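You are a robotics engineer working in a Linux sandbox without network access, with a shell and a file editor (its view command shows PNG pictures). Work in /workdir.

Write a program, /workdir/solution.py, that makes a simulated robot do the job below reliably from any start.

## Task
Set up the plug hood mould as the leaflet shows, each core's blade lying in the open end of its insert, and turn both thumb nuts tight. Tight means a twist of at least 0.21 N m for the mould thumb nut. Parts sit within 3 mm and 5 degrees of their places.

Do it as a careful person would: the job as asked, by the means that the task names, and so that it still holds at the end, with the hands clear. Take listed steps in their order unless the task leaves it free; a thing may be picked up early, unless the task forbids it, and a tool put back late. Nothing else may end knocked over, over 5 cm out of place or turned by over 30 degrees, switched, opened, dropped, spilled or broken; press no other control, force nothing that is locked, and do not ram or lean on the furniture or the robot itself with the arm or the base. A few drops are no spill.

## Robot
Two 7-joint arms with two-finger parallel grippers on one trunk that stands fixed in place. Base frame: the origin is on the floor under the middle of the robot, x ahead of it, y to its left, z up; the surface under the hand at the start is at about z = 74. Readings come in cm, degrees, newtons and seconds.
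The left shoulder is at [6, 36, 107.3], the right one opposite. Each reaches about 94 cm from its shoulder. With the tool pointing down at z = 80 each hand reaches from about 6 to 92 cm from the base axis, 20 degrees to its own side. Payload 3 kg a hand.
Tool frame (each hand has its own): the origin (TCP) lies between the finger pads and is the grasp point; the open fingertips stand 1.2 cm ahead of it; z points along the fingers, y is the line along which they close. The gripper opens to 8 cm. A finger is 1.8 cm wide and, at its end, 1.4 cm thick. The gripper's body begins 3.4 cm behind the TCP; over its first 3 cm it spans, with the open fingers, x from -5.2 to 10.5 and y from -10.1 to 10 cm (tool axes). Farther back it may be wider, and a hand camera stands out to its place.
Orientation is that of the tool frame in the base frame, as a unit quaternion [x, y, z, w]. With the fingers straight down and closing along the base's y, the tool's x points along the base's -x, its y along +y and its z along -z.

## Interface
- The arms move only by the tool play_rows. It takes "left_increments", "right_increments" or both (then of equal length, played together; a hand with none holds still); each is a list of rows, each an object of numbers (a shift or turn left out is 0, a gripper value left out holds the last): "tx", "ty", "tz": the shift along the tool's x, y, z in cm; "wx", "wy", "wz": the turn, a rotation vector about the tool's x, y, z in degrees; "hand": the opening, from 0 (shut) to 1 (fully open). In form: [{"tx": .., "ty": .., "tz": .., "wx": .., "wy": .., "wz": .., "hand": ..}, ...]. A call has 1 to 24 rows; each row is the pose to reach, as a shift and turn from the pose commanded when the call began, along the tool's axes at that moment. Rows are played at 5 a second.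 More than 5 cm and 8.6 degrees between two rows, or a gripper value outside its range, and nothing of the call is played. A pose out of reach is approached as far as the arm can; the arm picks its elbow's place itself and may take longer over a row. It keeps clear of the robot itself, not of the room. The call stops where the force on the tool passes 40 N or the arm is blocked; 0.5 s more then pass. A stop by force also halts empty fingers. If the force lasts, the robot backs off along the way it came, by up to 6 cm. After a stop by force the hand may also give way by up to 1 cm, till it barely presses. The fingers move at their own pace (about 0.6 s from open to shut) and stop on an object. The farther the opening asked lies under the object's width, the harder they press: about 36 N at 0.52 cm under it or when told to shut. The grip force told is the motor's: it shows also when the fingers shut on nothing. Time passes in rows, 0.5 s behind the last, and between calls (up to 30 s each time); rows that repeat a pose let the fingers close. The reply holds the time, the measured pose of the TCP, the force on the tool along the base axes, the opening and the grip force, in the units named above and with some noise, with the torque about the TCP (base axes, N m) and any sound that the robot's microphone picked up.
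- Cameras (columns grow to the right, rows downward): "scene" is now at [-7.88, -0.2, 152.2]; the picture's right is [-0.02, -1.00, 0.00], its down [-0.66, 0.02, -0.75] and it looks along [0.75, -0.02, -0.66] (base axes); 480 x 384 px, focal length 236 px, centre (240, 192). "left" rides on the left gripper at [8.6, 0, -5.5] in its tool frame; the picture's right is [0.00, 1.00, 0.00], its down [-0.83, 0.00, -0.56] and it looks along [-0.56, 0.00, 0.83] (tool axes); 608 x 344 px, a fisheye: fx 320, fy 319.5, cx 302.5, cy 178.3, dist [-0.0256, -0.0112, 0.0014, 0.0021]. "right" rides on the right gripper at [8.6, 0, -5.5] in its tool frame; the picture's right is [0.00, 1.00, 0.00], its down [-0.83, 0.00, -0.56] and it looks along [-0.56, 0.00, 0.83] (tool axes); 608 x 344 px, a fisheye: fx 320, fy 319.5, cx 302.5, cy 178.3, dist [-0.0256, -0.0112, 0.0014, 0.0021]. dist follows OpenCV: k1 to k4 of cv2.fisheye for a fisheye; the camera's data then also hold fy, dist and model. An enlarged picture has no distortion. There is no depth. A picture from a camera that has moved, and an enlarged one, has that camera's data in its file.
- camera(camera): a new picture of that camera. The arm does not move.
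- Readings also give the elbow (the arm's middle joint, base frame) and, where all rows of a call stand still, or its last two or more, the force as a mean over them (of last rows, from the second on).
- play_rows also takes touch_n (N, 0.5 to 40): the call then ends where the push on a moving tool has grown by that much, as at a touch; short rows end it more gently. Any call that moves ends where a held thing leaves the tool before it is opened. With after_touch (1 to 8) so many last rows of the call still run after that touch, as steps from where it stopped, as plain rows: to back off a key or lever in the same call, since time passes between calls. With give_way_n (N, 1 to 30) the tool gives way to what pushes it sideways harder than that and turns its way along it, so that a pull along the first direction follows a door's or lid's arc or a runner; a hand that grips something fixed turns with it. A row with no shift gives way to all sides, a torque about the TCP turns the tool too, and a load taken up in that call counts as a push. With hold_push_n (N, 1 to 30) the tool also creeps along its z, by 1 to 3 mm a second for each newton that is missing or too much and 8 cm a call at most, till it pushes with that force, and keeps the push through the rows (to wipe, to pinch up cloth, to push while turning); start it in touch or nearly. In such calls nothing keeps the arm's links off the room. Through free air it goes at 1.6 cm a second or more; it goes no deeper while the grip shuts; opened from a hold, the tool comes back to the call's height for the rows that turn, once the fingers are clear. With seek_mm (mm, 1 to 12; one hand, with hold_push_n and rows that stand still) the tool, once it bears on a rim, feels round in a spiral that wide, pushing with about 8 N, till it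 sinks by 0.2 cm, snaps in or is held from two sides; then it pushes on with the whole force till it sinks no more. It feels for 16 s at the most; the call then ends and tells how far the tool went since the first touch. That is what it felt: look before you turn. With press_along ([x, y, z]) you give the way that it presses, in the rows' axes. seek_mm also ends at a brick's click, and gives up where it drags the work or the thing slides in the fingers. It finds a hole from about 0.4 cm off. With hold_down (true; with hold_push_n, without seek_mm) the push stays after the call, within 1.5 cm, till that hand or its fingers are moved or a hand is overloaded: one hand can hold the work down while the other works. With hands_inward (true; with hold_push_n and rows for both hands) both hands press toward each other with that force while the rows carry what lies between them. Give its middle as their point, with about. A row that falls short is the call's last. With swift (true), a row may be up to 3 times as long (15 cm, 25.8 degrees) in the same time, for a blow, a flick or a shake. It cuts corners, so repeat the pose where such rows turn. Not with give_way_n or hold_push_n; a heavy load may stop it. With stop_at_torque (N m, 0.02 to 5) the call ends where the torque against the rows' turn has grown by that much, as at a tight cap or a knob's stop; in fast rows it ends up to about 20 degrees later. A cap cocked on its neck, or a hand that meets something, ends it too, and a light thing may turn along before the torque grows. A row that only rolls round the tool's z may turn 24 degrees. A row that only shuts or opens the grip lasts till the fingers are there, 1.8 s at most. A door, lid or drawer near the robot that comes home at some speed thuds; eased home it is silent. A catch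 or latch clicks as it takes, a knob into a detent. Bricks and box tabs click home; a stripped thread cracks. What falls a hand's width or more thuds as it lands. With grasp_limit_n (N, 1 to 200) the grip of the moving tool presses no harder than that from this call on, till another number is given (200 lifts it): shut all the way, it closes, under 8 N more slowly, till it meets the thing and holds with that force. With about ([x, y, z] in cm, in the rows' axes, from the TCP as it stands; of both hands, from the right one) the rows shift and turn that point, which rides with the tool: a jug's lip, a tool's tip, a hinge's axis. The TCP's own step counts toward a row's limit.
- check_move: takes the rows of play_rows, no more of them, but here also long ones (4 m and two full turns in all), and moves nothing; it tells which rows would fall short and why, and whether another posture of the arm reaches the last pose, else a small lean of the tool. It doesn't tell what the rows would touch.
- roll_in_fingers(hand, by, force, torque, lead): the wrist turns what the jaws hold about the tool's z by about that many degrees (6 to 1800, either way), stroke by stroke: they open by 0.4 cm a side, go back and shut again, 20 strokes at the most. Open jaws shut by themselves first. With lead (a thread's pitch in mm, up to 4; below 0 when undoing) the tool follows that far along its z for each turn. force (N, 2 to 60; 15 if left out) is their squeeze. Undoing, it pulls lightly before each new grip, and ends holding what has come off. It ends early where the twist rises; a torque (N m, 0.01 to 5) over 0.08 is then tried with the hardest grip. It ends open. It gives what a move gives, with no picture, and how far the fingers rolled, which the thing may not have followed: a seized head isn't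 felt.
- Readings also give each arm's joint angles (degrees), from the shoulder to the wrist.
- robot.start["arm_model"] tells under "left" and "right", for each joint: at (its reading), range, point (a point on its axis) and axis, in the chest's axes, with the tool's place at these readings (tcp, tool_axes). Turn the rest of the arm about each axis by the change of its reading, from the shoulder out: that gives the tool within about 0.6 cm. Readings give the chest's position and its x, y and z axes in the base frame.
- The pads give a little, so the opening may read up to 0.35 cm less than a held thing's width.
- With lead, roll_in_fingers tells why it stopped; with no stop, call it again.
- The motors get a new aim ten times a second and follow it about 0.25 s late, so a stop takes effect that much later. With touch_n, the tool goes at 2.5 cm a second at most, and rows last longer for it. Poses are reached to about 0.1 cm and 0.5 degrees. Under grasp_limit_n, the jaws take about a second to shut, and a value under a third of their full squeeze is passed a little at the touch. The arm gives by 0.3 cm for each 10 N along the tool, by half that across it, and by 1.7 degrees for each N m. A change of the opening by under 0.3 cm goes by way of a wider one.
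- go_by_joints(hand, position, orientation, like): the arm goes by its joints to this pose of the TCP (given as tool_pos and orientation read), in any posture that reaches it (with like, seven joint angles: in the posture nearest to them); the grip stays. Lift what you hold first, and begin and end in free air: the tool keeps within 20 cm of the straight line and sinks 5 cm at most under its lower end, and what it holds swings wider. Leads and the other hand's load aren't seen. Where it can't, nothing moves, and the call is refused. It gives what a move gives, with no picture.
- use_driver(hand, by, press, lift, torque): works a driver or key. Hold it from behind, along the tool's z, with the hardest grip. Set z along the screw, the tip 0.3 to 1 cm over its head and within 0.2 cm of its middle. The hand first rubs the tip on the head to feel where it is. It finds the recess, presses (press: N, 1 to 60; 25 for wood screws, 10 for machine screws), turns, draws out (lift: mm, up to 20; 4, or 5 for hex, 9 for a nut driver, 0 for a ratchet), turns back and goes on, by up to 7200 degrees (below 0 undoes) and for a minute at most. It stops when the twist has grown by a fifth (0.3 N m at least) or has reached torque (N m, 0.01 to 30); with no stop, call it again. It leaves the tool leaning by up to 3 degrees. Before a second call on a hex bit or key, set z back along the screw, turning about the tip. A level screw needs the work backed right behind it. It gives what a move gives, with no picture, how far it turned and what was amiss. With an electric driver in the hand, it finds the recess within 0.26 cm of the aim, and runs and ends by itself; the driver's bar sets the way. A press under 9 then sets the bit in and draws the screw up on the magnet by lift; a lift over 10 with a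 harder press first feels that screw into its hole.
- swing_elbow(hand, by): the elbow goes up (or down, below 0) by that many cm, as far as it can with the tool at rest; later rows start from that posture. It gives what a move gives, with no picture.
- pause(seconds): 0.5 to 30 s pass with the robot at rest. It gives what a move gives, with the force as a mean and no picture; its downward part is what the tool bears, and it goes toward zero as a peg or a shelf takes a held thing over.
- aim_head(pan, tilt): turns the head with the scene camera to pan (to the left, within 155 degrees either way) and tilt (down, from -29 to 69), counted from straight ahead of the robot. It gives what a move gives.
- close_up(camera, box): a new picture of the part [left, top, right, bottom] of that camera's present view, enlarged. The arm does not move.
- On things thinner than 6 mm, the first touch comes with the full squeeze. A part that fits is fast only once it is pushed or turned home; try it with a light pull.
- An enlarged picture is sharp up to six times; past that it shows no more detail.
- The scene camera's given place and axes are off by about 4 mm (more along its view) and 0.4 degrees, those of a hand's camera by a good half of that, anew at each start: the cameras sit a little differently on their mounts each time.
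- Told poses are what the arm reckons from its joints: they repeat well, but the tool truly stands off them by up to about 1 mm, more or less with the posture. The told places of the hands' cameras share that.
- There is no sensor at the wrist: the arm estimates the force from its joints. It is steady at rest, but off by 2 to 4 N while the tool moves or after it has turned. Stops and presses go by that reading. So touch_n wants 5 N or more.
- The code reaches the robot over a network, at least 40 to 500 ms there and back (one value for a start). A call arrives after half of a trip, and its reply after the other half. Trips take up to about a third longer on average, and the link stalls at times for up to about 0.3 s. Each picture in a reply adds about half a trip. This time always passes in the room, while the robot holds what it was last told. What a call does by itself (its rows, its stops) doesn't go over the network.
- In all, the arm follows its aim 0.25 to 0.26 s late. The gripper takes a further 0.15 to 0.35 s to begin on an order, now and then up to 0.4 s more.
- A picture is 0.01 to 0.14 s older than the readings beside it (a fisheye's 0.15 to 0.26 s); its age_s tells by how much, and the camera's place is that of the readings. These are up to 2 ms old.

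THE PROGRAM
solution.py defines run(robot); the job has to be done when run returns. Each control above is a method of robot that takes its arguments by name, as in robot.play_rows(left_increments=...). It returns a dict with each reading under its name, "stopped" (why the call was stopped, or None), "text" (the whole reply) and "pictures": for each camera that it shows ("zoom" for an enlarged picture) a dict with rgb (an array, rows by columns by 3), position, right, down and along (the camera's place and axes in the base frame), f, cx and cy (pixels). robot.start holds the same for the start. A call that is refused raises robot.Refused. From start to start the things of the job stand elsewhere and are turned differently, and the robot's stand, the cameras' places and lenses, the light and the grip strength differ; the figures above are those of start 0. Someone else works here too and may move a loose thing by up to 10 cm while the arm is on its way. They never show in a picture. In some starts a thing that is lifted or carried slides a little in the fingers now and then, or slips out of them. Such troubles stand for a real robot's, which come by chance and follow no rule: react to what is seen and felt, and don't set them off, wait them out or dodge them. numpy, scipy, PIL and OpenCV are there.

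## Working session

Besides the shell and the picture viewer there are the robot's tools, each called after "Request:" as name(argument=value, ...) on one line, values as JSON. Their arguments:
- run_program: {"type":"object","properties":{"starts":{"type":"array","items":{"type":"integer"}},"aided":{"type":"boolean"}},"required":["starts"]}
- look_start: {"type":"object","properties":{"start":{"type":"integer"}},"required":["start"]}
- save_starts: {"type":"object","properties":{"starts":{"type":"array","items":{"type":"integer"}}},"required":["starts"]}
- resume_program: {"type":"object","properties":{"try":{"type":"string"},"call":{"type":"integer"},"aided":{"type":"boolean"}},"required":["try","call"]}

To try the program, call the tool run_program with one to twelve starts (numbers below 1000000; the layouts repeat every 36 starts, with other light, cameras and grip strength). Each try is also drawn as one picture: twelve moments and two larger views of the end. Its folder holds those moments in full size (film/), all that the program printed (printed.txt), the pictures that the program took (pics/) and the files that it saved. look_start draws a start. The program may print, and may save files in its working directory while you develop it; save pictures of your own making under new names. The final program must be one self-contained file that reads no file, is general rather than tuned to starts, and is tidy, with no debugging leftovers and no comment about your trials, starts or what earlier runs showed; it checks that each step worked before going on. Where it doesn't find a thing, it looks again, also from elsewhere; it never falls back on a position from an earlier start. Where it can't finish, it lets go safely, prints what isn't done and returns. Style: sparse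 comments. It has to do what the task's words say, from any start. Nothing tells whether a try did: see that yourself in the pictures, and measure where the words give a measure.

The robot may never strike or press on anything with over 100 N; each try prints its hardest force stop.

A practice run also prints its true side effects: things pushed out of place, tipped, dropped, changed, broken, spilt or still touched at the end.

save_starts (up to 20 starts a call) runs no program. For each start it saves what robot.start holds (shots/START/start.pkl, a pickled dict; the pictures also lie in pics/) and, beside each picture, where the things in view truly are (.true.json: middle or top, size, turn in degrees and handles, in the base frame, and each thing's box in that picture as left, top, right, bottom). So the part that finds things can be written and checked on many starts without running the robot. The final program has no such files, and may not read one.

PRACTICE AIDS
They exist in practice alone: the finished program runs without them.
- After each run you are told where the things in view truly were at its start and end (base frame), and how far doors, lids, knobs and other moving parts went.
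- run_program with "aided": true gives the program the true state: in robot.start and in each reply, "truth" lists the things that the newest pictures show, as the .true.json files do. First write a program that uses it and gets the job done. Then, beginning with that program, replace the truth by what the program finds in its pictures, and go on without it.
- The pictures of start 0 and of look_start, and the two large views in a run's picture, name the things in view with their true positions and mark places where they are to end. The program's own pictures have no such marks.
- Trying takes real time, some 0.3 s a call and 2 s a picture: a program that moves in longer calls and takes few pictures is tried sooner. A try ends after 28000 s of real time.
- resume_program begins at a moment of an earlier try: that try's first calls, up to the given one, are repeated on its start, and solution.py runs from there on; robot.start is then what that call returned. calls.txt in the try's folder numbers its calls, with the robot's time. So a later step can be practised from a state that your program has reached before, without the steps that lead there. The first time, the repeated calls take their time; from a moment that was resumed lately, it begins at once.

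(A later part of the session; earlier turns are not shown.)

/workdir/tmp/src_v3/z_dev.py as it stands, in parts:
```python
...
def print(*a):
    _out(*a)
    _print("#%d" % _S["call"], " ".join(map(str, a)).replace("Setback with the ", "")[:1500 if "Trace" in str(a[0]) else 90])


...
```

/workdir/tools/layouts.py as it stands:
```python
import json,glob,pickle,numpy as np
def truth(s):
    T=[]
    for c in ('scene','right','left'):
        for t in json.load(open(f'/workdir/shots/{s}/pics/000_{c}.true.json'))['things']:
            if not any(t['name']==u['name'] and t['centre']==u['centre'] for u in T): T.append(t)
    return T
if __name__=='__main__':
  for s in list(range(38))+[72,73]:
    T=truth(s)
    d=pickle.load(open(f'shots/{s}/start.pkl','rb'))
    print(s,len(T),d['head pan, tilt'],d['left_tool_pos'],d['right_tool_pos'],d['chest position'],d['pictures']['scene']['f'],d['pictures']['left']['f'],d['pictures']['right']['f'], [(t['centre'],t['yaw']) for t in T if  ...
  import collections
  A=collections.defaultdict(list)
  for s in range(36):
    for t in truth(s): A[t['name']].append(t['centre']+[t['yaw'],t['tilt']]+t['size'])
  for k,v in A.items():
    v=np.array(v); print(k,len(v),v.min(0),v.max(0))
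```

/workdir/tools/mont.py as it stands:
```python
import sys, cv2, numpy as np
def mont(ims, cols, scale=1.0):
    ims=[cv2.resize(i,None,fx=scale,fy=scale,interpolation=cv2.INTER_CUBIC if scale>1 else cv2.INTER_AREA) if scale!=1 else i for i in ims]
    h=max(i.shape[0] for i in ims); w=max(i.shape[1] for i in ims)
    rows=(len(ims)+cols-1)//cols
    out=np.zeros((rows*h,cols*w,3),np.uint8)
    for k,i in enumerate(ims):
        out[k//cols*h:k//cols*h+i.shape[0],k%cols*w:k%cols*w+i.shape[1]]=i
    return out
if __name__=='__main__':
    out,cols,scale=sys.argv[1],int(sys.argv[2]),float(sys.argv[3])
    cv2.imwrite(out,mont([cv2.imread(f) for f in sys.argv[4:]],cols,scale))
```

Request:
run_program(starts=[110,112,113,116,118,119,120,122,123,125,126,127], aided=true)

```text
start 110: the program ran to its end; ended at 761 s after 368 calls; force stops 1, the hardest at 40 N; side effects: none; picture: runs/020_start110/film.png
truly, at the start (base frame, cm): brass cavity insert middle [69.2, 14.6, 75.0], turned -75.0 degrees; wide core pin middle [49.3, 2.6, 75.6], turned 159.0 degrees; copper cavity insert middle [62.0, 16.6, 75.0], turned -85.0 degrees; slim core pin middle [83.1, -22.7, 75.6], turned -35.0 degrees; copper cavity insert middle [55.5, 5.2, 75.0], turned -88.0 degrees; slim core pin middle [46.6, -13.6, 75.6], turned -127.0 degrees; brass cavity insert middle [68.5, 6.9, 75.0], turned -72.0 degrees; wide core pin middle [47.2, -24.1, 75.6], turned -169.0 degrees; guide pin middle [79.3, 15.4, 76.1], turned 105.0 degrees; guide pin middle [81.8, -7.7, 76.1], turned 152.0 degrees; mould top plate middle [74.3, -10.6, 74.8], turned -99.0 degrees; sprue bush middle [67.8, -27.7, 75.2], turned 67.0 degrees; mould thumb nut middle [84.0, -2.1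, 74.8], turned 73.0 degrees; mould thumb nut middle [51.4, -31.7, 74.8], turned 149.0 degrees; guide pin block middle [78.0, 8.7, 74.9], turned -90.0 degrees; nylon spacer middle [60.0, -43.9, 78.3], turned -90.0 degrees
truly, at the end (base frame, cm): brass cavity insert middle [64.3, -16.4, 76.4], turned -90.0 degrees; wide core pin middle [62.2, -5.6, 77.0], turned -90.0 degrees; copper cavity insert middle [64.3, -12.8, 76.4], turned -90.0 degrees; slim core pin middle [62.2, -9.1, 77.0], turned -89.0 degrees; copper cavity insert middle [64.3, -9.2, 76.4], turned -90.0 degrees; slim core pin middle [62.2, -12.8, 77.0], turned -90.0 degrees; brass cavity insert middle [64.3, -5.6, 76.4], turned -89.0 degrees; wide core pin middle [62.2, -16.4, 77.0], turned -90.0 degrees; guide pin middle [64.3, -19.2, 77.5], turned 44.0 degrees; guide pin middle [64.3, -2.8, 77.5], turned -133.0 degrees; mould top plate middle [64.3, -11.0, 78.2], turned -90.0 degrees; sprue bush middle [64.4, -11.0, 79.2], turned 67.0 degrees; mould thumb nut middle [64.3, -0.2, 79.8], turned -28.0 degrees; mould thumb nut middle [64.3, -21.8, 79.8], turned 123.0 degrees; nylon spacer middle [60.0, -49.5, 78.3], turned -90.0 degrees; nylon spacer middle [60.0, -43.9, 78.3], turned -90.0 degrees
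#100 wide core: stopped in row 7 (left hand): the held thing left the tool; the commanded pose 
#368 The mould is set up and both thumb nuts are tight.
#368 END calls 368 cpu 57 real 1186

start 112: the program ran to its end; ended at 781 s after 348 calls; force stops 0; side effects: none; picture: runs/020_start112/film.png
truly, at the start (base frame, cm): brass cavity insert middle [47.8, 22.3, 75.0], turned -98.0 degrees; wide core pin middle [47.7, -6.2, 75.6], turned -83.0 degrees; copper cavity insert middle [61.4, 26.4, 75.0], turned -97.0 degrees; slim core pin middle [60.7, -18.1, 75.6], turned 93.0 degrees; copper cavity insert middle [47.4, 9.6, 75.0], turned -60.0 degrees; slim core pin middle [72.1, -17.1, 75.6], turned -179.0 degrees; brass cavity insert middle [63.8, 19.9, 75.0], turned -66.0 degrees; wide core pin middle [52.5, -13.4, 75.6], turned 105.0 degrees; guide pin middle [74.2, 31.0, 76.1], turned 103.0 degrees; guide pin middle [55.1, 15.7, 76.1], turned 27.0 degrees; mould top plate middle [72.8, 1.4, 74.8], turned -86.0 degrees; sprue bush middle [42.9, -12.0, 75.2], turned -156.0 degrees; mould thumb nut middle [78.9, 7.5, 74.8], turned -3.0 degrees; mould thumb nut middle [81.5, 2.1, 74.8], turned 111.0 degrees; nylon spacer middle [60.0, -33.9, 78.3], turned -90.0 degrees; guide rod middle [72.5, -33.9, 84.2], turned -90.0 degrees
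truly, at the end (base frame, cm): brass cavity insert middle [64.3, -6.3, 76.4], turned -90.0 degrees; wide core pin middle [62.1, -6.4, 77.0], turned -90.0 degrees; copper cavity insert middle [64.3, -2.8, 76.4], turned -90.0 degrees; slim core pin middle [62.1, 0.8, 77.0], turned -90.0 degrees; copper cavity insert middle [64.3, 0.8, 76.4], turned -90.0 degrees; slim core pin middle [62.2, -2.8, 77.0], turned -90.0 degrees; brass cavity insert middle [64.2, 4.4, 76.4], turned -90.0 degrees; wide core pin middle [62.2, 4.4, 77.0], turned -90.0 degrees; guide pin middle [64.2, 7.2, 77.5], turned 74.0 degrees; guide pin middle [64.2, -9.2, 77.5], turned -62.0 degrees; mould top plate middle [64.3, -1.0, 78.2], turned -90.0 degrees; sprue bush middle [64.3, -1.0, 79.2], turned -156.0 degrees; mould thumb nut middle [64.3, -11.8, 79.8], turned -32.0 degrees; mould thumb nut middle [64.2, 9.8, 79.8], turned 85.0 degrees; nylon spacer middle [60.0, -39.5, 78.3], turned -90.0 degrees; nylon spacer middle [60.0, -33.9, 78.3], turned -90.0 degrees
#348 The mould is set up and both thumb nuts are tight.
#348 END calls 348 cpu 43 real 1233

start 113: the program ran to its end; ended at 883 s after 394 calls; force stops 0; side effects: none; picture: runs/020_start113/film.png
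truly, at the start (base frame, cm): brass cavity insert middle [49.8, 7.5, 75.0], turned -110.0 degrees; wide core pin middle [51.5, -20.9, 75.6], turned -8.0 degrees; copper cavity insert middle [64.5, 15.3, 75.0], turned -67.0 degrees; slim core pin middle [45.2, -9.4, 75.6], turned 159.0 degrees; copper cavity insert middle [49.7, -1.2, 75.0], turned -88.0 degrees; slim core pin middle [55.5, -28.7, 75.6], turned -161.0 degrees; brass cavity insert middle [60.8, 7.0, 75.0], turned -85.0 degrees; wide core pin middle [35.0, -21.0, 75.6], turned 123.0 degrees; guide pin middle [50.2, 3.1, 76.1], turned -41.0 degrees; guide pin middle [65.4, 6.2, 76.1], turned -47.0 degrees; mould top plate middle [76.2, -10.7, 74.8], turned -94.0 degrees; sprue bush middle [47.5, -28.1, 75.2], turned -124.0 degrees; mould thumb nut middle [84.3, -3.5, 74.8], turned -1.0 degrees; mould thumb nut middle [52.4, -10.7, 74.8], turned -165.0 degrees; nylon spacer middle [60.0, -43.9, 78.3], turned -90.0 degrees; guide rod middle [72.5, -43.9, 84.2], turned -90.0 degrees
truly, at the end (base frame, cm): brass cavity insert middle [64.2, -16.4, 76.4], turned -89.0 degrees; wide core pin middle [62.2, -16.4, 77.0], turned -90.0 degrees; copper cavity insert middle [64.2, -9.1, 76.4], turned -90.0 degrees; slim core pin middle [62.2, -12.8, 77.0], turned -90.0 degrees; copper cavity insert middle [64.3, -12.8, 76.4], turned -90.0 degrees; slim core pin middle [62.2, -9.2, 77.0], turned -90.0 degrees; brass cavity insert middle [64.2, -5.6, 76.4], turned -90.0 degrees; wide core pin middle [62.1, -5.6, 77.0], turned -90.0 degrees; guide pin middle [64.3, -2.8, 77.5], turned 50.0 degrees; guide pin middle [64.2, -19.1, 77.5], turned 148.0 degrees; mould top plate middle [64.2, -11.0, 78.2], turned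 -90.0 degrees; sprue bush middle [64.2, -11.0, 79.2], turned -124.0 degrees; mould thumb nut middle [64.2, -0.2, 79.8], turned -97.0 degrees; mould thumb nut middle [64.3, -21.8, 79.8], turned -159.0 degrees; nylon spacer middle [60.0, -49.5, 78.3], turned -90.0 degrees; nylon spacer middle [60.0, -43.9, 78.3], turned -90.0 degrees
#73 brass insert: the brass insert is not in the fingers
#217 guide pin: the guide pin is not where it was seen
#394 The mould is set up and both thumb nuts are tight.
#394 END calls 394 cpu 75 real 1283

start 116: the program ran to its end; ended at 856 s after 409 calls; force stops 0; side effects: none; picture: runs/020_start116/film.png
truly, at the start (base frame, cm): brass cavity insert middle [52.3, 14.3, 75.0], turned -90.0 degrees; wide core pin middle [51.5, -9.8, 75.6], turned -37.0 degrees; copper cavity insert middle [74.1, 19.1, 75.0], turned -83.0 degrees; slim core pin middle [50.7, -0.4, 75.6], turned 70.0 degrees; copper cavity insert middle [61.1, 11.9, 75.0], turned 70.0 degrees; slim core pin middle [53.1, -20.6, 75.6], turned -65.0 degrees; brass cavity insert middle [70.6, 11.4, 75.0], turned 42.0 degrees; wide core pin middle [59.1, -12.6, 75.6], turned -3.0 degrees; guide pin middle [64.2, -22.8, 76.1], turned -115.0 degrees; guide pin middle [86.1, 6.4, 76.1], turned 16.0 degrees; mould top plate middle [80.0, -6.0, 74.8], turned -90.0 degrees; sprue bush middle [76.2, -28.7, 75.2], turned -23.0 degrees; mould thumb nut middle [85.4, 22.1, 74.8], turned 91.0 degrees; mould thumb nut middle [87.8, -8.3, 74.8], turned -161.0 degrees; mould bolster middle [68.0, -6.0, 77.6], turned -90.0 degrees; guide rod middle [77.5, -38.9, 84.2], turned -90.0 degrees
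truly, at the end (base frame, cm): brass cavity insert middle [69.3, -11.4, 76.4], turned -90.0 degrees; wide core pin middle [67.2, -11.4, 77.0], turned -90.0 degrees; copper cavity insert middle [69.3, -7.7, 76.4], turned -90.0 degrees; slim core pin middle [67.1, -4.1, 77.0], turned -90.0 degrees; copper cavity insert middle [69.3, -4.1, 76.4], turned -90.0 degrees; slim core pin middle [67.2, -7.8, 77.0], turned -90.0 degrees; brass cavity insert middle [69.3, -0.6, 76.4], turned -90.0 degrees; wide core pin middle [67.1, -0.6, 77.0], turned -90.0 degrees; guide pin middle [69.3, -14.1, 77.5], turned 169.0 degrees; guide pin middle [69.3, 2.2, 77.5], turned 104.0 degrees; mould top plate middle [69.3, -5.9, 78.2], turned -90.0 degrees; sprue bush middle [69.3, -6.0, 79.2], turned -23.0 degrees; mould thumb nut middle [69.2, -16.8, 79.8], turned 17.0 degrees; mould thumb nut middle [69.3, 4.8, 79.8], turned 95.0 degrees; nylon spacer middle [65.0, -44.5, 78.3], turned -90.0 degrees; nylon spacer middle [65.0, -38.9, 78.3], turned -90.0 degrees
#409 The mould is set up and both thumb nuts are tight.
#409 END calls 409 cpu 43 real 1272

start 118: the program ran to its end; ended at 752 s after 355 calls; force stops 0; side effects: none; picture: runs/020_start118/film.png
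truly, at the start (base frame, cm): brass cavity insert middle [53.1, 7.1, 75.0], turned -59.0 degrees; wide core pin middle [55.1, -31.1, 75.6], turned 133.0 degrees; copper cavity insert middle [64.3, 18.9, 75.0], turned -103.0 degrees; slim core pin middle [62.5, -29.9, 75.6], turned 79.0 degrees; copper cavity insert middle [59.1, 10.6, 75.0], turned -103.0 degrees; slim core pin middle [48.8, -13.6, 75.6], turned -168.0 degrees; brass cavity insert middle [66.4, 12.3, 75.0], turned -105.0 degrees; wide core pin middle [71.3, -27.8, 75.6], turned 165.0 degrees; guide pin middle [53.5, -7.0, 76.1], turned 120.0 degrees; guide pin middle [52.9, 2.4, 76.1], turned 59.0 degrees; mould top plate middle [72.7, -6.9, 74.8], turned -89.0 degrees; sprue bush middle [79.7, -31.6, 75.2], turned 32.0 degrees; mould thumb nut middle [72.2, 25.1, 74.8], turned 42.0 degrees; mould thumb nut middle [80.0, -19.0, 74.8], turned -163.0 degrees; nylon spacer middle [60.0, -38.9, 78.3], turned -90.0 degrees; return spring middle [66.0, -38.9, 79.0], turned -90.0 degrees
truly, at the end (base frame, cm): brass cavity insert middle [64.3, -0.6, 76.4], turned -89.0 degrees; wide core pin middle [62.2, -0.6, 77.0], turned -90.0 degrees; copper cavity insert middle [64.2, -4.2, 76.4], turned -89.0 degrees; slim core pin middle [62.2, -4.2, 77.0], turned -90.0 degrees; copper cavity insert middle [64.2, -7.7, 76.4], turned -89.0 degrees; slim core pin middle [62.2, -7.8, 77.0], turned -90.0 degrees; brass cavity insert middle [64.2, -11.3, 76.4], turned -89.0 degrees; wide core pin middle [62.2, -11.4, 77.0], turned -90.0 degrees; guide pin middle [64.3, -14.2, 77.5], turned 60.0 degrees; guide pin middle [64.2, 2.2, 77.5], turned 149.0 degrees; mould top plate middle [64.3, -5.9, 78.2], turned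 -90.0 degrees; sprue bush middle [64.3, -5.8, 79.2], turned 46.0 degrees; mould thumb nut middle [64.2, 4.8, 79.8], turned -35.0 degrees; mould thumb nut middle [64.3, -16.8, 79.8], turned 163.0 degrees; nylon spacer middle [60.0, -44.5, 78.3], turned -90.0 degrees; nylon spacer middle [60.0, -38.9, 78.3], turned -90.0 degrees
#160 guide pin: the guide pin is not where it was seen
#191 guide pin: the guide pin is not where it was seen
#355 The mould is set up and both thumb nuts are tight.
#355 END calls 355 cpu 69 real 1175

start 119: the program ran to its end; ended at 798 s after 374 calls; force stops 0; side effects: none; picture: runs/020_start119/film.png
truly, at the start (base frame, cm): brass cavity insert middle [65.9, 29.1, 75.0], turned -163.0 degrees; wide core pin middle [41.1, -1.3, 75.6], turned 89.0 degrees; copper cavity insert middle [63.4, 22.2, 75.0], turned -96.0 degrees; slim core pin middle [54.1, -7.5, 75.6], turned 17.0 degrees; copper cavity insert middle [49.6, 19.2, 75.0], turned -133.0 degrees; slim core pin middle [64.2, -24.1, 75.6], turned -179.0 degrees; brass cavity insert middle [66.8, 16.0, 75.0], turned -120.0 degrees; wide core pin middle [50.9, 0.5, 75.6], turned 45.0 degrees; guide pin middle [82.5, 28.5, 76.1], turned 100.0 degrees; guide pin middle [70.3, 2.5, 76.1], turned 49.0 degrees; mould top plate middle [75.0, -1.0, 74.8], turned -90.0 degrees; sprue bush middle [84.3, -14.6, 75.2], turned 7.0 degrees; mould thumb nut middle [83.4, -9.0, 74.8], turned 57.0 degrees; mould thumb nut middle [83.2, 5.3, 74.8], turned 46.0 degrees; press iron middle [80.0, -36.7, 87.8], turned -90.0 degrees; guide rod middle [72.5, -33.9, 84.2], turned -90.0 degrees
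truly, at the end (base frame, cm): brass cavity insert middle [64.3, 4.4, 76.4], turned -89.0 degrees; wide core pin middle [62.1, 4.5, 77.0], turned -90.0 degrees; copper cavity insert middle [64.3, -2.8, 76.4], turned -89.0 degrees; slim core pin middle [62.2, -2.8, 77.0], turned -90.0 degrees; copper cavity insert middle [64.3, 0.8, 76.4], turned -90.0 degrees; slim core pin middle [62.1, 0.9, 77.0], turned -90.0 degrees; brass cavity insert middle [64.3, -6.4, 76.4], turned -90.0 degrees; wide core pin middle [62.2, -6.4, 77.0], turned -90.0 degrees; guide pin middle [64.3, 7.3, 77.5], turned 70.0 degrees; guide pin middle [64.3, -9.1, 77.5], turned -40.0 degrees; mould top plate middle [64.3, -1.0, 78.2], turned -90.0 degrees; sprue bush middle [64.2, -1.0, 79.2], turned 7.0 degrees; mould thumb nut middle [64.3, -11.8, 79.8], turned 27.0 degrees; mould thumb nut middle [64.3, 9.8, 79.8], turned 46.0 degrees; nylon spacer middle [60.0, -39.5, 78.3], turned -90.0 degrees; nylon spacer middle [60.0, -33.9, 78.3], turned -90.0 degrees
#374 The mould is set up and both thumb nuts are tight.
#374 END calls 374 cpu 45 real 1209

start 120: the program ran to its end; ended at 831 s after 402 calls; force stops 0; side effects: none; picture: runs/020_start120/film.png
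truly, at the start (base frame, cm): brass cavity insert middle [55.2, 6.6, 75.0], turned -86.0 degrees; wide core pin middle [52.9, 1.5, 75.6], turned 113.0 degrees; copper cavity insert middle [67.2, 12.8, 75.0], turned -89.0 degrees; slim core pin middle [42.5, -1.5, 75.6], turned -24.0 degrees; copper cavity insert middle [50.0, -7.4, 75.0], turned -62.0 degrees; slim core pin middle [38.6, -32.5, 75.6], turned 122.0 degrees; brass cavity insert middle [63.7, 7.4, 75.0], turned -97.0 degrees; wide core pin middle [69.9, -30.9, 75.6], turned 77.0 degrees; guide pin middle [48.5, -3.2, 76.1], turned -166.0 degrees; guide pin middle [85.6, -13.1, 76.1], turned -162.0 degrees; mould top plate middle [72.2, -12.6, 74.8], turned -93.0 degrees; sprue bush middle [47.0, -25.0, 75.2], turned 102.0 degrees; mould thumb nut middle [80.9, -5.1, 74.8], turned 180.0 degrees; mould thumb nut middle [78.5, -21.6, 74.8], turned -85.0 degrees; guide pin block middle [78.0, 8.7, 74.9], turned -90.0 degrees; mould bolster middle [63.0, -11.0, 77.6], turned -90.0 degrees
truly, at the end (base frame, cm): brass cavity insert middle [64.3, -16.4, 76.4], turned -90.0 degrees; wide core pin middle [62.2, -16.4, 77.0], turned -90.0 degrees; copper cavity insert middle [64.3, -12.7, 76.4], turned -90.0 degrees; slim core pin middle [62.2, -12.8, 77.0], turned -90.0 degrees; copper cavity insert middle [64.3, -9.2, 76.4], turned -90.0 degrees; slim core pin middle [62.2, -9.2, 77.0], turned -90.0 degrees; brass cavity insert middle [64.3, -5.5, 76.4], turned -90.0 degrees; wide core pin middle [62.2, -5.6, 77.0], turned -90.0 degrees; guide pin middle [64.3, -19.2, 77.5], turned -45.0 degrees; guide pin middle [64.3, -2.8, 77.5], turned -87.0 degrees; mould top plate middle [64.3, -11.0, 78.2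], turned -90.0 degrees; sprue bush middle [64.3, -11.0, 79.2], turned 103.0 degrees; mould thumb nut middle [64.3, -0.2, 79.8], turned 167.0 degrees; mould thumb nut middle [64.3, -21.8, 79.8], turned -113.0 degrees; nylon spacer middle [60.0, -49.5, 78.3], turned -90.0 degrees; nylon spacer middle [60.0, -43.9, 78.3], turned -90.0 degrees
#58 brass insert: stopped in row 7 (right hand): the held thing left the tool; the commanded p
#101 copper insert: the copper insert is not where it was seen
#402 The mould is set up and both thumb nuts are tight.
#402 END calls 402 cpu 80 real 1270

start 122: the program ran to its end; ended at 831 s after 396 calls; force stops 0; side effects: none; picture: runs/020_start122/film.png
truly, at the start (base frame, cm): brass cavity insert middle [58.4, 14.5, 75.0], turned -109.0 degrees; wide core pin middle [55.1, -7.8, 75.6], turned 21.0 degrees; copper cavity insert middle [65.7, 11.9, 75.0], turned -94.0 degrees; slim core pin middle [46.7, -10.5, 75.6], turned 90.0 degrees; copper cavity insert middle [50.1, 2.2, 75.0], turned -54.0 degrees; slim core pin middle [84.6, -12.6, 75.6], turned 4.0 degrees; brass cavity insert middle [57.9, 8.7, 75.0], turned -79.0 degrees; wide core pin middle [70.3, -8.8, 75.6], turned 166.0 degrees; guide pin middle [81.9, -5.4, 76.1], turned 46.0 degrees; guide pin middle [66.0, 5.9, 76.1], turned -166.0 degrees; mould top plate middle [76.4, -11.1, 74.8], turned -87.0 degrees; sprue bush middle [72.1, -27.6, 75.2], turned -46.0 degrees; mould thumb nut middle [83.9, 1.7, 74.8], turned -71.0 degrees; mould thumb nut middle [50.9, -22.1, 74.8], turned -31.0 degrees; mould bolster middle [63.0, -11.0, 77.6], turned -90.0 degrees; nylon spacer middle [60.0, -43.9, 78.3], turned -90.0 degrees
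truly, at the end (base frame, cm): brass cavity insert middle [64.2, -16.4, 76.4], turned -90.0 degrees; wide core pin middle [62.1, -5.6, 77.0], turned -90.0 degrees; copper cavity insert middle [64.2, -12.8, 76.4], turned -90.0 degrees; slim core pin middle [62.2, -12.8, 77.0], turned -90.0 degrees; copper cavity insert middle [64.2, -9.2, 76.4], turned -90.0 degrees; slim core pin middle [62.1, -9.2, 77.0], turned -90.0 degrees; brass cavity insert middle [64.3, -5.6, 76.4], turned -89.0 degrees; wide core pin middle [62.1, -16.3, 77.0], turned -90.0 degrees; guide pin middle [64.3, -2.8, 77.5], turned 120.0 degrees; guide pin middle [64.3, -19.2, 77.5], turned 30.0 degrees; mould top plate middle [64.3, -11.1, 78.2], turned -90.0 degrees; sprue bush middle [64.4, -11.1, 79.2], turned -46.0 degrees; mould thumb nut middle [64.2, -0.2, 79.8], turned -51.0 degrees; mould thumb nut middle [64.3, -21.8, 79.8], turned -74.0 degrees; nylon spacer middle [60.0, -49.5, 78.3], turned -90.0 degrees; nylon spacer middle [60.0, -43.9, 78.3], turned -90.0 degrees
#219 top plate: the top plate does not sit in its place
#396 The mould is set up and both thumb nuts are tight.
#396 END calls 396 cpu 48 real 1277

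start 123: the program ran to its end; ended at 893 s after 419 calls; force stops 0; side effects: none; picture: runs/020_start123/film.png
truly, at the start (base frame, cm): brass cavity insert middle [48.3, 17.6, 75.0], turned -49.0 degrees; wide core pin middle [41.0, -10.9, 75.6], turned 21.0 degrees; copper cavity insert middle [64.1, 23.0, 75.0], turned -69.0 degrees; slim core pin middle [81.5, -12.8, 75.6], turned -110.0 degrees; copper cavity insert middle [56.4, 17.1, 75.0], turned -95.0 degrees; slim core pin middle [48.3, 5.0, 75.6], turned -163.0 degrees; brass cavity insert middle [69.0, 18.1, 75.0], turned -98.0 degrees; wide core pin middle [54.1, 10.2, 75.6], turned -36.0 degrees; guide pin middle [63.9, 15.2, 76.1], turned -70.0 degrees; guide pin middle [70.2, 7.4, 76.1], turned -4.0 degrees; mould top plate middle [75.0, -1.0, 74.8], turned -90.0 degrees; sprue bush middle [50.6, -17.0, 75.2], turned 148.0 degrees; mould thumb nut middle [81.9, -1.0, 74.8], turned -49.0 degrees; mould thumb nut middle [50.8, -11.1, 74.8], turned -27.0 degrees; guide rod middle [72.5, -33.9, 84.2], turned -90.0 degrees; nylon spacer middle [60.0, -33.9, 78.3], turned -90.0 degrees
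truly, at the end (base frame, cm): brass cavity insert middle [64.3, -6.4, 76.4], turned -90.0 degrees; wide core pin middle [62.2, 4.4, 77.0], turned -90.0 degrees; copper cavity insert middle [64.3, 0.8, 76.4], turned -90.0 degrees; slim core pin middle [62.1, 0.9, 77.0], turned -90.0 degrees; copper cavity insert middle [64.2, -2.7, 76.4], turned -90.0 degrees; slim core pin middle [62.2, -2.8, 77.0], turned -90.0 degrees; brass cavity insert middle [64.3, 4.4, 76.4], turned -90.0 degrees; wide core pin middle [62.2, -6.4, 77.0], turned -90.0 degrees; guide pin middle [64.3, -9.2, 77.5], turned -115.0 degrees; guide pin middle [64.3, 7.2, 77.5], turned 84.0 degrees; mould top plate middle [64.3, -1.0, 78.2], turned -90.0 degrees; sprue bush middle [64.2, -1.0, 79.2], turned 143.0 degrees; mould thumb nut middle [64.3, 9.8, 79.8], turned -56.0 degrees; mould thumb nut middle [64.3, -11.8, 79.8], turned -51.0 degrees; nylon spacer middle [60.0, -39.5, 78.3], turned -90.0 degrees; nylon spacer middle [60.0, -33.9, 78.3], turned -90.0 degrees
#205 guide pin: no guide pin is within reach
#217 guide pin: the guide pin is not where it was seen
#240 guide pin: no guide pin is within reach
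#248 guide pin: no guide pin is within reach
#419 The mould is set up and both thumb nuts are tight.
#419 END calls 419 cpu 94 real 1368

start 125: the program ran to its end; ended at 734 s after 356 calls; force stops 0; side effects: none; picture: runs/020_start125/film.png
truly, at the start (base frame, cm): brass cavity insert middle [58.8, 18.5, 75.0], turned -82.0 degrees; wide core pin middle [65.6, -21.3, 75.6], turned -19.0 degrees; copper cavity insert middle [66.0, 22.4, 75.0], turned -89.0 degrees; slim core pin middle [49.8, -8.2, 75.6], turned -42.0 degrees; copper cavity insert middle [46.6, 13.3, 75.0], turned -75.0 degrees; slim core pin middle [51.3, 0.1, 75.6], turned -56.0 degrees; brass cavity insert middle [65.2, 15.6, 75.0], turned -66.0 degrees; wide core pin middle [81.8, -13.1, 75.6], turned 177.0 degrees; guide pin middle [44.0, 4.6, 76.1], turned 69.0 degrees; guide pin middle [80.4, -0.6, 76.1], turned -136.0 degrees; mould top plate middle [74.9, 1.1, 74.8], turned 94.0 degrees; sprue bush middle [71.0, -25.3, 75.2], turned 12.0 degrees; mould thumb nut middle [82.4, 7.8, 74.8], turned -76.0 degrees; mould thumb nut middle [72.2, -15.0, 74.8], turned -1.0 degrees; guide rod middle [72.5, -33.9, 84.2], turned -90.0 degrees; nylon spacer middle [60.0, -33.9, 78.3], turned -90.0 degrees
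truly, at the end (base frame, cm): brass cavity insert middle [64.2, -6.4, 76.4], turned -90.0 degrees; wide core pin middle [62.2, -6.4, 77.0], turned -90.0 degrees; copper cavity insert middle [64.3, -2.7, 76.4], turned -90.0 degrees; slim core pin middle [62.1, -2.8, 77.0], turned -90.0 degrees; copper cavity insert middle [64.3, 0.8, 76.4], turned -90.0 degrees; slim core pin middle [62.1, 0.8, 77.0], turned -90.0 degrees; brass cavity insert middle [64.3, 4.4, 76.4], turned -90.0 degrees; wide core pin middle [62.2, 4.4, 77.0], turned -90.0 degrees; guide pin middle [64.3, -9.2, 77.5], turned -7.0 degrees; guide pin middle [64.2, 7.2, 77.5], turned -58.0 degrees; mould top plate middle [64.2, -1.0, 78.2], turned 90.0 degrees; sprue bush middle [64.2, -1.0, 79.2], turned 27.0 degrees; mould thumb nut middle [64.2, 9.8, 79.8], turned -116.0 degrees; mould thumb nut middle [64.3, -11.8, 79.8], turned -30.0 degrees; nylon spacer middle [60.0, -39.5, 78.3], turned -90.0 degrees; nylon spacer middle [60.0, -33.9, 78.3], turned -90.0 degrees
#356 The mould is set up and both thumb nuts are tight.
#356 END calls 356 cpu 43 real 1138

start 126: the program ran to its end; ended at 890 s after 406 calls; force stops 0; side effects: none; picture: runs/020_start126/film.png
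truly, at the start (base frame, cm): brass cavity insert middle [58.1, 25.2, 75.0], turned -87.0 degrees; wide core pin middle [53.5, -8.3, 75.6], turned 4.0 degrees; copper cavity insert middle [67.3, 21.3, 75.0], turned -74.0 degrees; slim core pin middle [72.7, -26.3, 75.6], turned 92.0 degrees; copper cavity insert middle [40.2, 5.6, 75.0], turned -114.0 degrees; slim core pin middle [47.2, 2.9, 75.6], turned 18.0 degrees; brass cavity insert middle [57.0, 15.0, 75.0], turned -72.0 degrees; wide core pin middle [82.0, 11.2, 75.6], turned 84.0 degrees; guide pin middle [80.1, -10.8, 76.1], turned -115.0 degrees; guide pin middle [51.8, 7.2, 76.1], turned -73.0 degrees; mould top plate middle [73.0, -1.2, 74.8], turned -89.0 degrees; sprue bush middle [65.0, -26.2, 75.2], turned -110.0 degrees; mould thumb nut middle [80.5, 4.3, 74.8], turned 80.0 degrees; mould thumb nut middle [53.0, 0.9, 74.8], turned -116.0 degrees; guide rod middle [72.5, -33.9, 84.2], turned -90.0 degrees; return spring middle [66.0, -33.9, 79.0], turned -90.0 degrees
truly, at the end (base frame, cm): brass cavity insert middle [64.2, -6.4, 76.4], turned -90.0 degrees; wide core pin middle [62.1, -6.5, 77.0], turned -90.0 degrees; copper cavity insert middle [64.2, -2.8, 76.4], turned -90.0 degrees; slim core pin middle [62.2, 0.8, 77.0], turned -90.0 degrees; copper cavity insert middle [64.3, 0.8, 76.4], turned -90.0 degrees; slim core pin middle [62.2, -2.8, 77.0], turned -90.0 degrees; brass cavity insert middle [64.3, 4.4, 76.4], turned -90.0 degrees; wide core pin middle [62.2, 4.4, 77.0], turned -90.0 degrees; guide pin middle [64.3, 7.1, 77.5], turned -25.0 degrees; guide pin middle [64.3, -9.2, 77.5], turned -165.0 degrees; mould top plate middle [64.3, -1.0, 78.2], turned -90.0 degrees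; sprue bush middle [64.3, -1.0, 79.2], turned -110.0 degrees; mould thumb nut middle [64.3, 9.8, 79.8], turned 29.0 degrees; mould thumb nut middle [64.3, -11.8, 79.8], turned -117.0 degrees; nylon spacer middle [60.0, -39.5, 78.3], turned -90.0 degrees; nylon spacer middle [60.0, -33.9, 78.3], turned -90.0 degrees
#86 brass insert: stopped in row 2 (left hand): the held thing left the tool; the commanded po
#406 The mould is set up and both thumb nuts are tight.
#406 END calls 406 cpu 65 real 1389

start 127: the program ran to its end; ended at 731 s after 345 calls; force stops 0; side effects: none; picture: runs/020_start127/film.png
truly, at the start (base frame, cm): brass cavity insert middle [57.4, 11.3, 75.0], turned -78.0 degrees; wide core pin middle [56.6, -33.3, 75.6], turned 108.0 degrees; copper cavity insert middle [65.4, 15.2, 75.0], turned -81.0 degrees; slim core pin middle [53.0, -17.8, 75.6], turned 104.0 degrees; copper cavity insert middle [53.8, 3.0, 75.0], turned -92.0 degrees; slim core pin middle [70.6, -27.4, 75.6], turned 129.0 degrees; brass cavity insert middle [63.7, 7.9, 75.0], turned -112.0 degrees; wide core pin middle [54.8, -23.8, 75.6], turned -152.0 degrees; guide pin middle [54.6, -7.0, 76.1], turned -106.0 degrees; guide pin middle [79.6, -11.2, 76.1], turned -90.0 degrees; mould top plate middle [74.6, -9.6, 74.8], turned -88.0 degrees; sprue bush middle [83.3, -20.8, 75.2], turned -49.0 degrees; mould thumb nut middle [83.3, 0.7, 74.8], turned -74.0 degrees; mould thumb nut middle [73.3, -37.2, 74.8], turned 65.0 degrees; mould bolster middle [63.0, -11.0, 77.6], turned -90.0 degrees; nylon spacer middle [60.0, -43.9, 78.3], turned -90.0 degrees
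truly, at the end (base frame, cm): brass cavity insert middle [64.3, -16.4, 76.4], turned -89.0 degrees; wide core pin middle [62.2, -5.6, 77.0], turned -90.0 degrees; copper cavity insert middle [64.3, -12.8, 76.4], turned -90.0 degrees; slim core pin middle [62.2, -12.8, 77.0], turned -90.0 degrees; copper cavity insert middle [64.3, -9.2, 76.4], turned -90.0 degrees; slim core pin middle [62.2, -9.2, 77.0], turned -90.0 degrees; brass cavity insert middle [64.4, -5.6, 76.4], turned -90.0 degrees; wide core pin middle [62.2, -16.4, 77.0], turned -90.0 degrees; guide pin middle [64.3, -19.2, 77.5], turned 89.0 degrees; guide pin middle [64.3, -2.8, 77.5], turned -1.0 degrees; mould top plate middle [64.3, -11.0, 78.2], turned -90.0 degrees; sprue bush middle [64.3, -11.0, 79.2], turned -49.0 degrees; mould thumb nut middle [64.3, -0.2, 79.8], turned 2.0 degrees; mould thumb nut middle [64.3, -21.8, 79.8], turned 32.0 degrees; nylon spacer middle [60.0, -49.5, 78.3], turned -90.0 degrees; nylon spacer middle [60.0, -43.9, 78.3], turned -90.0 degrees
#345 The mould is set up and both thumb nuts are tight.
#345 END calls 345 cpu 44 real 1156
```

```bash
cd /workdir; python3 tools/odd.py 020 | cut -c1-420; grep -n -B7 -A3 "40 N" runs/020_start110/trace.txt | cut -c1-260; grep -n -B16 -A24 "does not sit" runs/020_start122/trace.txt | grep -v "   \." | cut -c1-330
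```

```text
start110 .89 FORCE
start112 
start113 
start116 #181 short guide pin 0.81 | #209 seat guide pin s0.53 o0.07
start118 
start119 #189 short guide pin 0.87
start120 #156 load wide core 0.573 !0.717 {0.13 -0.08 -0.07 h0 T3} | #189 load slim core 0.617 !0.820 {0.14 0.01 0.07 h1 T6} | #226 short guide pin 0.93 | #232 short guide pin 0.97 | #238 short guide pin 0.96 | #242 short guide pin 0.94 | #246 short guide pin 0.87
start122 #62 short brass insert 0.85 | #83 short copper insert 0.85 | #216 short top plate 0.44 | #219 seat top plate s0.50 o0.06 | #275 seat sprue bush s0.85 o0.19
start123 #120 short wide core 1.01 | #126 short wide core 0.99 | #132 short wide core 0.99
start125 #167 short guide pin 0.87 | #192 seat guide pin s0.65 o0.21
start126 #40 load brass insert 0.356 !0.754 {0.09 -0.07 -0.11 h-0 T0} | #43 short brass insert 0.79 | #49 short brass insert 0.74 | #55 short brass insert 0.8 | #59 short brass insert 0.89 | #63 short brass insert 0.8 | #67 short brass insert 0.79 | #71 short brass insert 0.8
start127 
97-   .84 play l n4  t159 [55.38, 5.14, 79.26] F [0.0, -0.3, -4.2] w 3.97 30.1 q [19, 33, 12, 119, -13, 30, -47] 
98-   .85 play l n11  t162 [64.32, -9.24, 79.81] F [-1.2, 0.0, -2.7] w 3.97 29.9 q [29, 55, 12, 77, -13, 50, -45] 
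99-#86 load [-0.01  0.01 -0.01  0.05 -0.45 -0.03] 0.696 slid [-0.08  0.02  0.07  0.05 -2.27 -0.15] 0.757 copper insert[64.36 -9.22 78.57] h1 t1 s0.70 e0.0 {-0.04 -0.02 -0.03 h-0 T1} v086_015_load.jpg
100-#86 aim [-0.    0.03  0.05 -0.   -0.04 -0.01] [ 0.84 37.68] v086_016_aim.jpg
101-   .87 play l n4  t164 [64.29, -9.27, 79.0] F [-0.9, -0.1, -2.6] w 3.97 30.1 q [29, 56, 12, 75, -14, 51, -45] 
102-   .88 play l n13 {'touch_n': 7} t167 [64.26, -9.24, 77.69] F [0.9, -2.2, 3.0] w 3.97 30.2 q [29, 57, 12, 75, -14, 49, -44] 
103-#88 short [-0.01 -0.01 -0.02] [0. 0.] 
104:   .89 play l n1  t168 [64.31, -9.1, 77.68] F [0.0, -1.0, -0.2] w 4.61 0.1 q [29, 57, 12, 75, -14, 49, -45] stopped in row 1 (left hand): the force on the tool passed its limit at 40 N (the readings are from after the stop); the commanded pose is now the m
105-   .90 play l n9  t170 [64.24, -9.24, 83.68] F [-0.7, -1.0, -1.0] w 4.61 0.0 q [28, 51, 13, 77, -13, 53, -45] 
106-#91 seat copper insert[64.29 -9.18 76.47] h1 t0 s0.84 e14.3 {-0.01 0.02 0.07 h1 T0} [-0.01  0.02  0.  ] [copper insert[64.31 -9.21 76.87] h1 t5 s0.62 e8.6 {0.01 -0.01 0.47 h1 T0}; copper insert[64.3  -9.18 77.4 ] h1 t2 s0.46 e7.1 {WRONG 0.00 0.02 1.00 h1 T
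107-#91 ===== wide core@-5.4 
274-#212 load [-0.01  0.01  0.03  0.03  0.   -0.1 ] 0.893 slid [-0.01  0.01  0.03  0.08  0.01 -0.1 ] 0.894 top plate[ 64.2  -10.91  82.63] h1 t0 s0.89 e0.0 {0.00 0.09 0.03 h-0 T1} v212_047_load.jpg
275-#212 aim [-0.02 -0.    0.   -0.02  0.   -0.32] [0.87 6.8 ] v212_048_aim.jpg
280-#216 short [-0.03  0.03  0.44] [0. 0.] 
283-#219 seat top plate[ 64.3  -10.93  78.25] h0 t0 s0.50 e16.4 {0.00 0.07 -0.35 h0 T2} [ 0.05 -0.    0.03] [top plate[ 64.24 -10.88  78.63] h-0 t2 s0.91 e39.2 {-0.06 0.12 0.03 h-0 T2}; top plate[ 64.28 -10.85  78.88] h-0 t7 s0.70 e28.0 {-0.02 0.15 0.28 h-0 T2}] v219_049_seat.jpg
284:Setback with the top plate: the top plate does not sit in its place
288-#228 found [sprue bush[ 72.23 -27.46  75.24] h0 t0 s0.73 e10.6 {0.13 0.14 0.04 h0 T0}; thumb nut[ 50.98 -22.12  74.8 ] h0 t0 s0.72 e8.6 {0.08 -0.02 -0.00 h0 T0}; thumb nut[83.66  1.92 74.8 ] h0 t0 s0.67 e7.5 {-0.24 0.22 -0.00 h0 T0}] 
289-#228 survey [leaflet[ 95.93 -10.67  87.  ] h-0 t0 s0.87 e44.4; leaflet[ 96.54 -69.44  86.91] h0 t0 s0.83 e27.7; rack[ 70.24 -46.52  86.01] h0 t0 s0.64 e99.2; pin block[77.74  8.87 74.91] h1 t0 s0.86 e30.4; bush block[ 77.58 -30.5   74.81] h0 t0 s0.83 e19.2] v228_050_survey.jpg
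290-#228 recover top plate@0.0 -> None (3.1s) 
291-#228 ===== top plate@0.0 
292-#228 plan top plate[ 64.24 -10.88  78.63] h-0 t2 s0.91 e39.2 {-0.06 0.12 0.03 h-0 T2} top plate@0.0 -> Move(right c4.64 w4.4 hc0.1 open6.6/5.6 pick y90 l9 end y90 l7 SHIFT sl0 at[0.  0.  1.3]) (0.9s) 
295-#231 look [top plate[ 64.23 -10.9   78.64] h-0 t2 s0.92 e42.1 {-0.07 0.10 0.04 h-0 T2}; top plate[ 64.23 -10.9   78.64] h-0 t2 s0.92 e42.1 {-0.07 0.10 0.04 h-0 T2}; top plate[ 64.22 -10.92  78.58] h-0 t0 s0.69 e28.6 {-0.08 0.08 -0.02 h-0 T2}] v231_051_look.jpg
296-#231 inspect right top plate[ 64.24 -10.88  78.63] h-0 t2 s0.91 e39.2 {-0.06 0.12 0.03 h-0 T2} -> top plate[ 64.23 -10.9   78.64] h-0 t2 s0.92 e42.1 {-0.07 0.10 0.04 h-0 T2} (0.8s) 
297-#231 plan top plate[ 64.23 -10.9   78.64] h-0 t2 s0.92 e42.1 {-0.07 0.10 0.04 h-0 T2} top plate@0.0 -> Move(right c4.82 w4.4 hc0.1 open6.6/5.6 pick y89 l24 end y90 l22 SHIFT sl0 at[-0.  -0.2  1.5]) (0.9s) 
305-#239 load [ 0.05 -0.    0.03  0.09 -0.67 -0.09] 0.942 slid [ 0.06 -0.    0.02  0.09 -0.74 -0.09] 0.943 top plate[ 42.97 -11.15  76.34] h0 t0 s0.94 e0.0 {-0.03 0.05 0.04 h0 T0} v239_052_load.jpg
```

```bash
cd /workdir && grep -n "guide pin" runs/020_start123/trace.txt | sed -E 's/(brass|copper|wide|slim|top|sprue|thumb) [a-z]+\[[^}]*\};? ?//g' | cut -c1-330 | head -40; python3 - <<'P'
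exec(open('tools/lib.py').read())
print([ (s,[t['yaw'] for t in truth(s) if 'top plate' in t['name']][0]) for s in range(36)])
P
ls runs | head -30 | tr '\n' ' '; ls runs/00[1-6]*/ | head -60 | tr '\n' ' '; ls tmp/*.png | tr '\n' ' '
```

```text
17:#29 found [guide pin[63.83 15.28 76.04] h0 t0 s0.65 e4.9 {-0.07 0.08 -0.06 h0 T0}; guide pin[ 86.48 -42.96  74.54] h87 t90 s0.48 e3.3 {WRONG 16.28 -50.36 -1.56 h0 T0}] 
241:#187 ===== guide pin@-8.2 
242:#187 plan guide pin[63.83 15.28 76.04] h0 t0 s0.65 e4.9 {-0.07 0.08 -0.06 h0 T0} guide pin@-8.2 -> Move(left c0.95 w1.2 hc0.2 open3.4/2.4 pick y-45 l0 end y-90 l0 SEAT sl0 at[0.  0.  3.3]) (2.4s) 
243:#187 plan guide pin[ 86.48 -42.96  74.54] h87 t90 s0.48 e3.3 {WRONG 16.28 -50.36 -1.56 h0 T0} guide pin@-8.2 -> None (2.0s) 
248:#192 look [guide pin[63.81 15.25 76.03] h0 t0 s0.75 e4.8 {-0.09 0.05 -0.07 h0 T0}; guide pin[63.64 15.43 76.02] h-180 t180 s0.52 e2.8 {WRONG -0.26 0.23 -0.08 h0 T0}; guide pin[64.34 14.74 74.55] h-43 t90 s0.45 e2.5 {WRONG 0.44 -0.46 -1.55 h0 T0}] v192_041_look.jpg
249:#192 inspect left guide pin[63.83 15.28 76.04] h0 t0 s0.65 e4.9 {-0.07 0.08 -0.06 h0 T0} -> guide pin[63.81 15.25 76.03] h0 t0 s0.75 e4.8 {-0.09 0.05 -0.07 h0 T0} (0.1s) 
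250:#192 plan guide pin[63.81 15.25 76.03] h0 t0 s0.75 e4.8 {-0.09 0.05 -0.07 h0 T0} guide pin@-8.2 -> Move(left c0.55 w1.2 hc0.2 open3.4/2.4 pick y-45 l0 end y-90 l0 SEAT sl0 at[0.  0.  3.3]) (0.9s) 
258:#200 load [-0.06 -0.01 -0.01 -0.2  -0.28  0.  ] 0.644 slid [-0.15 -0.01  0.05 -0.27 -0.15  0.01] 0.677 guide pin[64.21 -9.17 79.49] h90 t0 s0.64 e0.0 {0.01 0.03 -0.11 h0 T1} v200_042_load.jpg
265:#205 seat guide pin[64.31 -9.07 77.49] h90 t0 s0.72 e3.0 {0.01 0.03 -0.01 h0 T0} [ 0.02  0.02 -0.  ] [guide pin[64.31 -9.05 78.48] h90 t1 s0.43 e1.6 {WRONG 0.01 0.05 0.98 h0 T0}] v205_044_seat.jpg
266:#205 ===== guide pin@8.2 
267:#205 plan guide pin[ 86.48 -42.96  74.54] h87 t90 s0.48 e3.3 {WRONG 22.18 -33.86 -2.96 h0 T0} guide pin@8.2 -> None (2.0s) 
268:Setback with the guide pin: no guide pin is within reach
272:#214 found [guide pin[63.24 -8.96 78.44] h0 t0 s0.58 e3.1 {WRONG -1.06 0.14 0.94 h0 T0}] 
274:#214 recover guide pin@8.2 -> None (9.3s) 
275:#214 ===== guide pin@8.2 
276:#214 plan guide pin[63.24 -8.96 78.44] h0 t0 s0.58 e3.1 {WRONG -1.06 0.14 0.94 h0 T0} guide pin@8.2 -> Move(right c0.96 w1.2 hc0.2 open3.4/2.4 pick y-30 l0 end y90 l0 SEAT sl0 at[0.  0.  3.3]) (2.4s) 
279:#217 look [guide pin[63.71 -8.83 78.21] h-179 t168 s0.39 e1.2 {WRONG -0.59 0.27 0.71 h0 T0}; guide pin[63.13 -8.55 78.42] h-180 t180 s0.27 e0.5 {WRONG -1.17 0.55 0.92 h0 T0}; guide pin[ 63.59 -10.84  78.52] h-180 t179 s0.22 e0.3 {WRONG -0.71 -1.74 1.02 h0 T0}] v217_046_look.jpg
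280:#217 !! inspect right guide pin[63.24 -8.96 78.44] h0 t0 s0.58 e3.1 {WRONG -1.06 0.14 0.94 h0 T0} SETBACK: the guide pin is not where it was seen 
281:Setback with the guide pin: the guide pin is not where it was seen
285:#226 found [guide pin[ 82.9  -41.35  77.49] h-95 t90 s0.47 e3.9 {WRONG 18.60 -32.25 -0.01 h0 T0}] 
289:#229 look [guide pin[ 73.02 -11.22  76.13] h-91 t90 s0.27 e2.1 {WRONG 8.72 -2.12 -1.37 h0 T0}; guide pin[ 76.93 -18.57  76.14] h180 t90 s0.43 e1.3 {WRONG 12.63 -9.47 -1.36 h0 T0}; guide pin[ 73.01 -11.23  76.13] h89 t90 s0.27 e2.0 {WRONG 8.71 -2.13 -1.37 h0 T0}] v229_048_look.jpg
291:#231 look [guide pin[ 74.59 -12.71  76.14] h-1 t90 s0.44 e2.5 {WRONG 10.29 -3.61 -1.36 h0 T0}; guide pin[ 76.22 -11.13  76.13] h89 t90 s0.31 e3.4 {WRONG 11.92 -2.03 -1.37 h0 T0}; guide pin[ 76.23 -11.18  76.13] h-90 t90 s0.31 e3.3 {WRONG 11.93 -2.08 -1.37 h0 T0}] v231_049_look.jpg
296:#236 look [guide pin[60.55 11.98 74.54] h0 t90 s0.42 e1.3 {WRONG -9.65 4.58 -1.56 h0 T0}; guide pin[73.2  17.56 76.33] h89 t90 s0.38 e1.1 {WRONG 3.00 10.16 0.23 h0 T0}; guide pin[73.23 17.58 76.33] h-93 t90 s0.40 e0.9 {WRONG 3.03 10.18 0.23 h0 T0}] v236_050_look.jpg
300:#240 look [guide pin[ 59.05 -40.74  77.49] h180 t90 s0.48 e2.6 {WRONG -5.25 -31.64 -0.01 h0 T0}; guide pin[ 51.76 -24.8   74.54] h90 t90 s0.39 e3.1 {WRONG -12.54 -15.70 -2.96 h0 T0}; guide pin[ 59.04 -40.73  77.49] h-177 t90 s0.53 e2.0 {WRONG -5.26 -31.63 -0.01 h0 T0}] v240_051_look.jpg
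301:#240 search guide pin [63.23 -8.96 86.01] -> None (3.0s) 
302:#240 recover guide pin@8.2 -> None (12.4s) 
303:#240 ===== guide pin@8.2 
304:#240 plan guide pin[ 59.04 -40.73  77.49] h-177 t90 s0.53 e2.0 {WRONG -5.26 -31.63 -0.01 h0 T0} guide pin@8.2 -> None (1.5s) 
305:Setback with the guide pin: no guide pin is within reach
308:#248 found [guide pin[ 82.89 -41.36  77.49] h87 t90 s0.48 e4.0 {WRONG 18.59 -32.26 -0.01 h0 T0}] 
310:#248 recover guide pin@8.2 -> None (8.8s) 
311:#248 ===== guide pin@8.2 
312:#248 plan guide pin[ 82.89 -41.36  77.49] h87 t90 s0.48 e4.0 {WRONG 18.59 -32.26 -0.01 h0 T0} guide pin@8.2 -> None (1.1s) 
313:Setback with the guide pin: no guide pin is within reach
314:#254 found [guide pin[70.04  7.5  76.04] h0 t0 s0.47 e2.6 {-0.16 0.10 -0.06 h0 T0}] 
316:#254 recover guide pin@8.2 -> None (9.0s) 
317:#254 ===== guide pin@8.2 
318:#254 plan guide pin[70.04  7.5  76.04] h0 t0 s0.47 e2.6 {-0.16 0.10 -0.06 h0 T0} guide pin@8.2 -> Move(right c0.98 w1.2 hc0.2 open3.4/2.4 pick y0 l0 end y90 l0 SEAT sl0 at[0.  0.  3.3]) (3.1s) 
321:#257 look [guide pin[70.16  7.46 76.04] h-0 t0 s0.58 e3.4 {-0.04 0.06 -0.06 h0 T0}; guide pin[71.85  4.65 74.54] h-90 t90 s0.49 e3.1 {WRONG 1.65 -2.75 -1.56 h0 T0}; guide pin[71.85  4.64 74.54] h90 t90 s0.43 e2.4 {WRONG 1.65 -2.76 -1.56 h0 T0}] v257_054_look.jpg
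322:#257 inspect right guide pin[70.04  7.5  76.04] h0 t0 s0.47 e2.6 {-0.16 0.10 -0.06 h0 T0} -> guide pin[70.16  7.46 76.04] h-0 t0 s0.58 e3.4 {-0.04 0.06 -0.06 h0 T0} (0.1s) 
[(0, -88.0), (1, -91.0), (2, -99.0), (3, -94.0), (4, -86.0), (5, -94.0), (6, -88.0), (7, -93.0), (8, -90.0), (9, 59.0), (10, -89.0), (11, -90.0), (12, -93.0), (13, -91.0), (14, -87.0), (15, -90.0), (16, -93.0), (17, 94.0), (18, -89.0), (19, -88.0), (20, -93.0), (21, -90.0), (22, -94.0), (23, -91.0), (24, -95.0), (25, -96.0), (26, -93.0), (27, 92.0), (28, -89.0), (29, -90.0), (30, -91.0), (31, -88.0), (32, -90.0), (33, 90.0), (34, -87.0), (35, 95.0)]
002_start0 004_start0 005_start0 006_start0 007_start0 008_start0 008_start1 008_start10 008_start11 008_start2 008_start3 008_start4 008_start5 008_start6 008_start7 008_start8 008_start9 009_start2 010_start10 011_start10 012_start10 013_start10 014_start35 015_start2 016_start25 016_start35 016_start6 017_start2 018_start13 018_start16 runs/002_start0/: pics  runs/004_start0/: calls.txt film film.png pics printed.txt solution.py  runs/005_start0/: calls.txt film film.png pics printed.txt solution.py views.pkl  runs/006_start0/: calls.txt film film.png pics printed.txt solution.py views.pkl tmp/a.png tmp/b.png tmp/c.png 
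```

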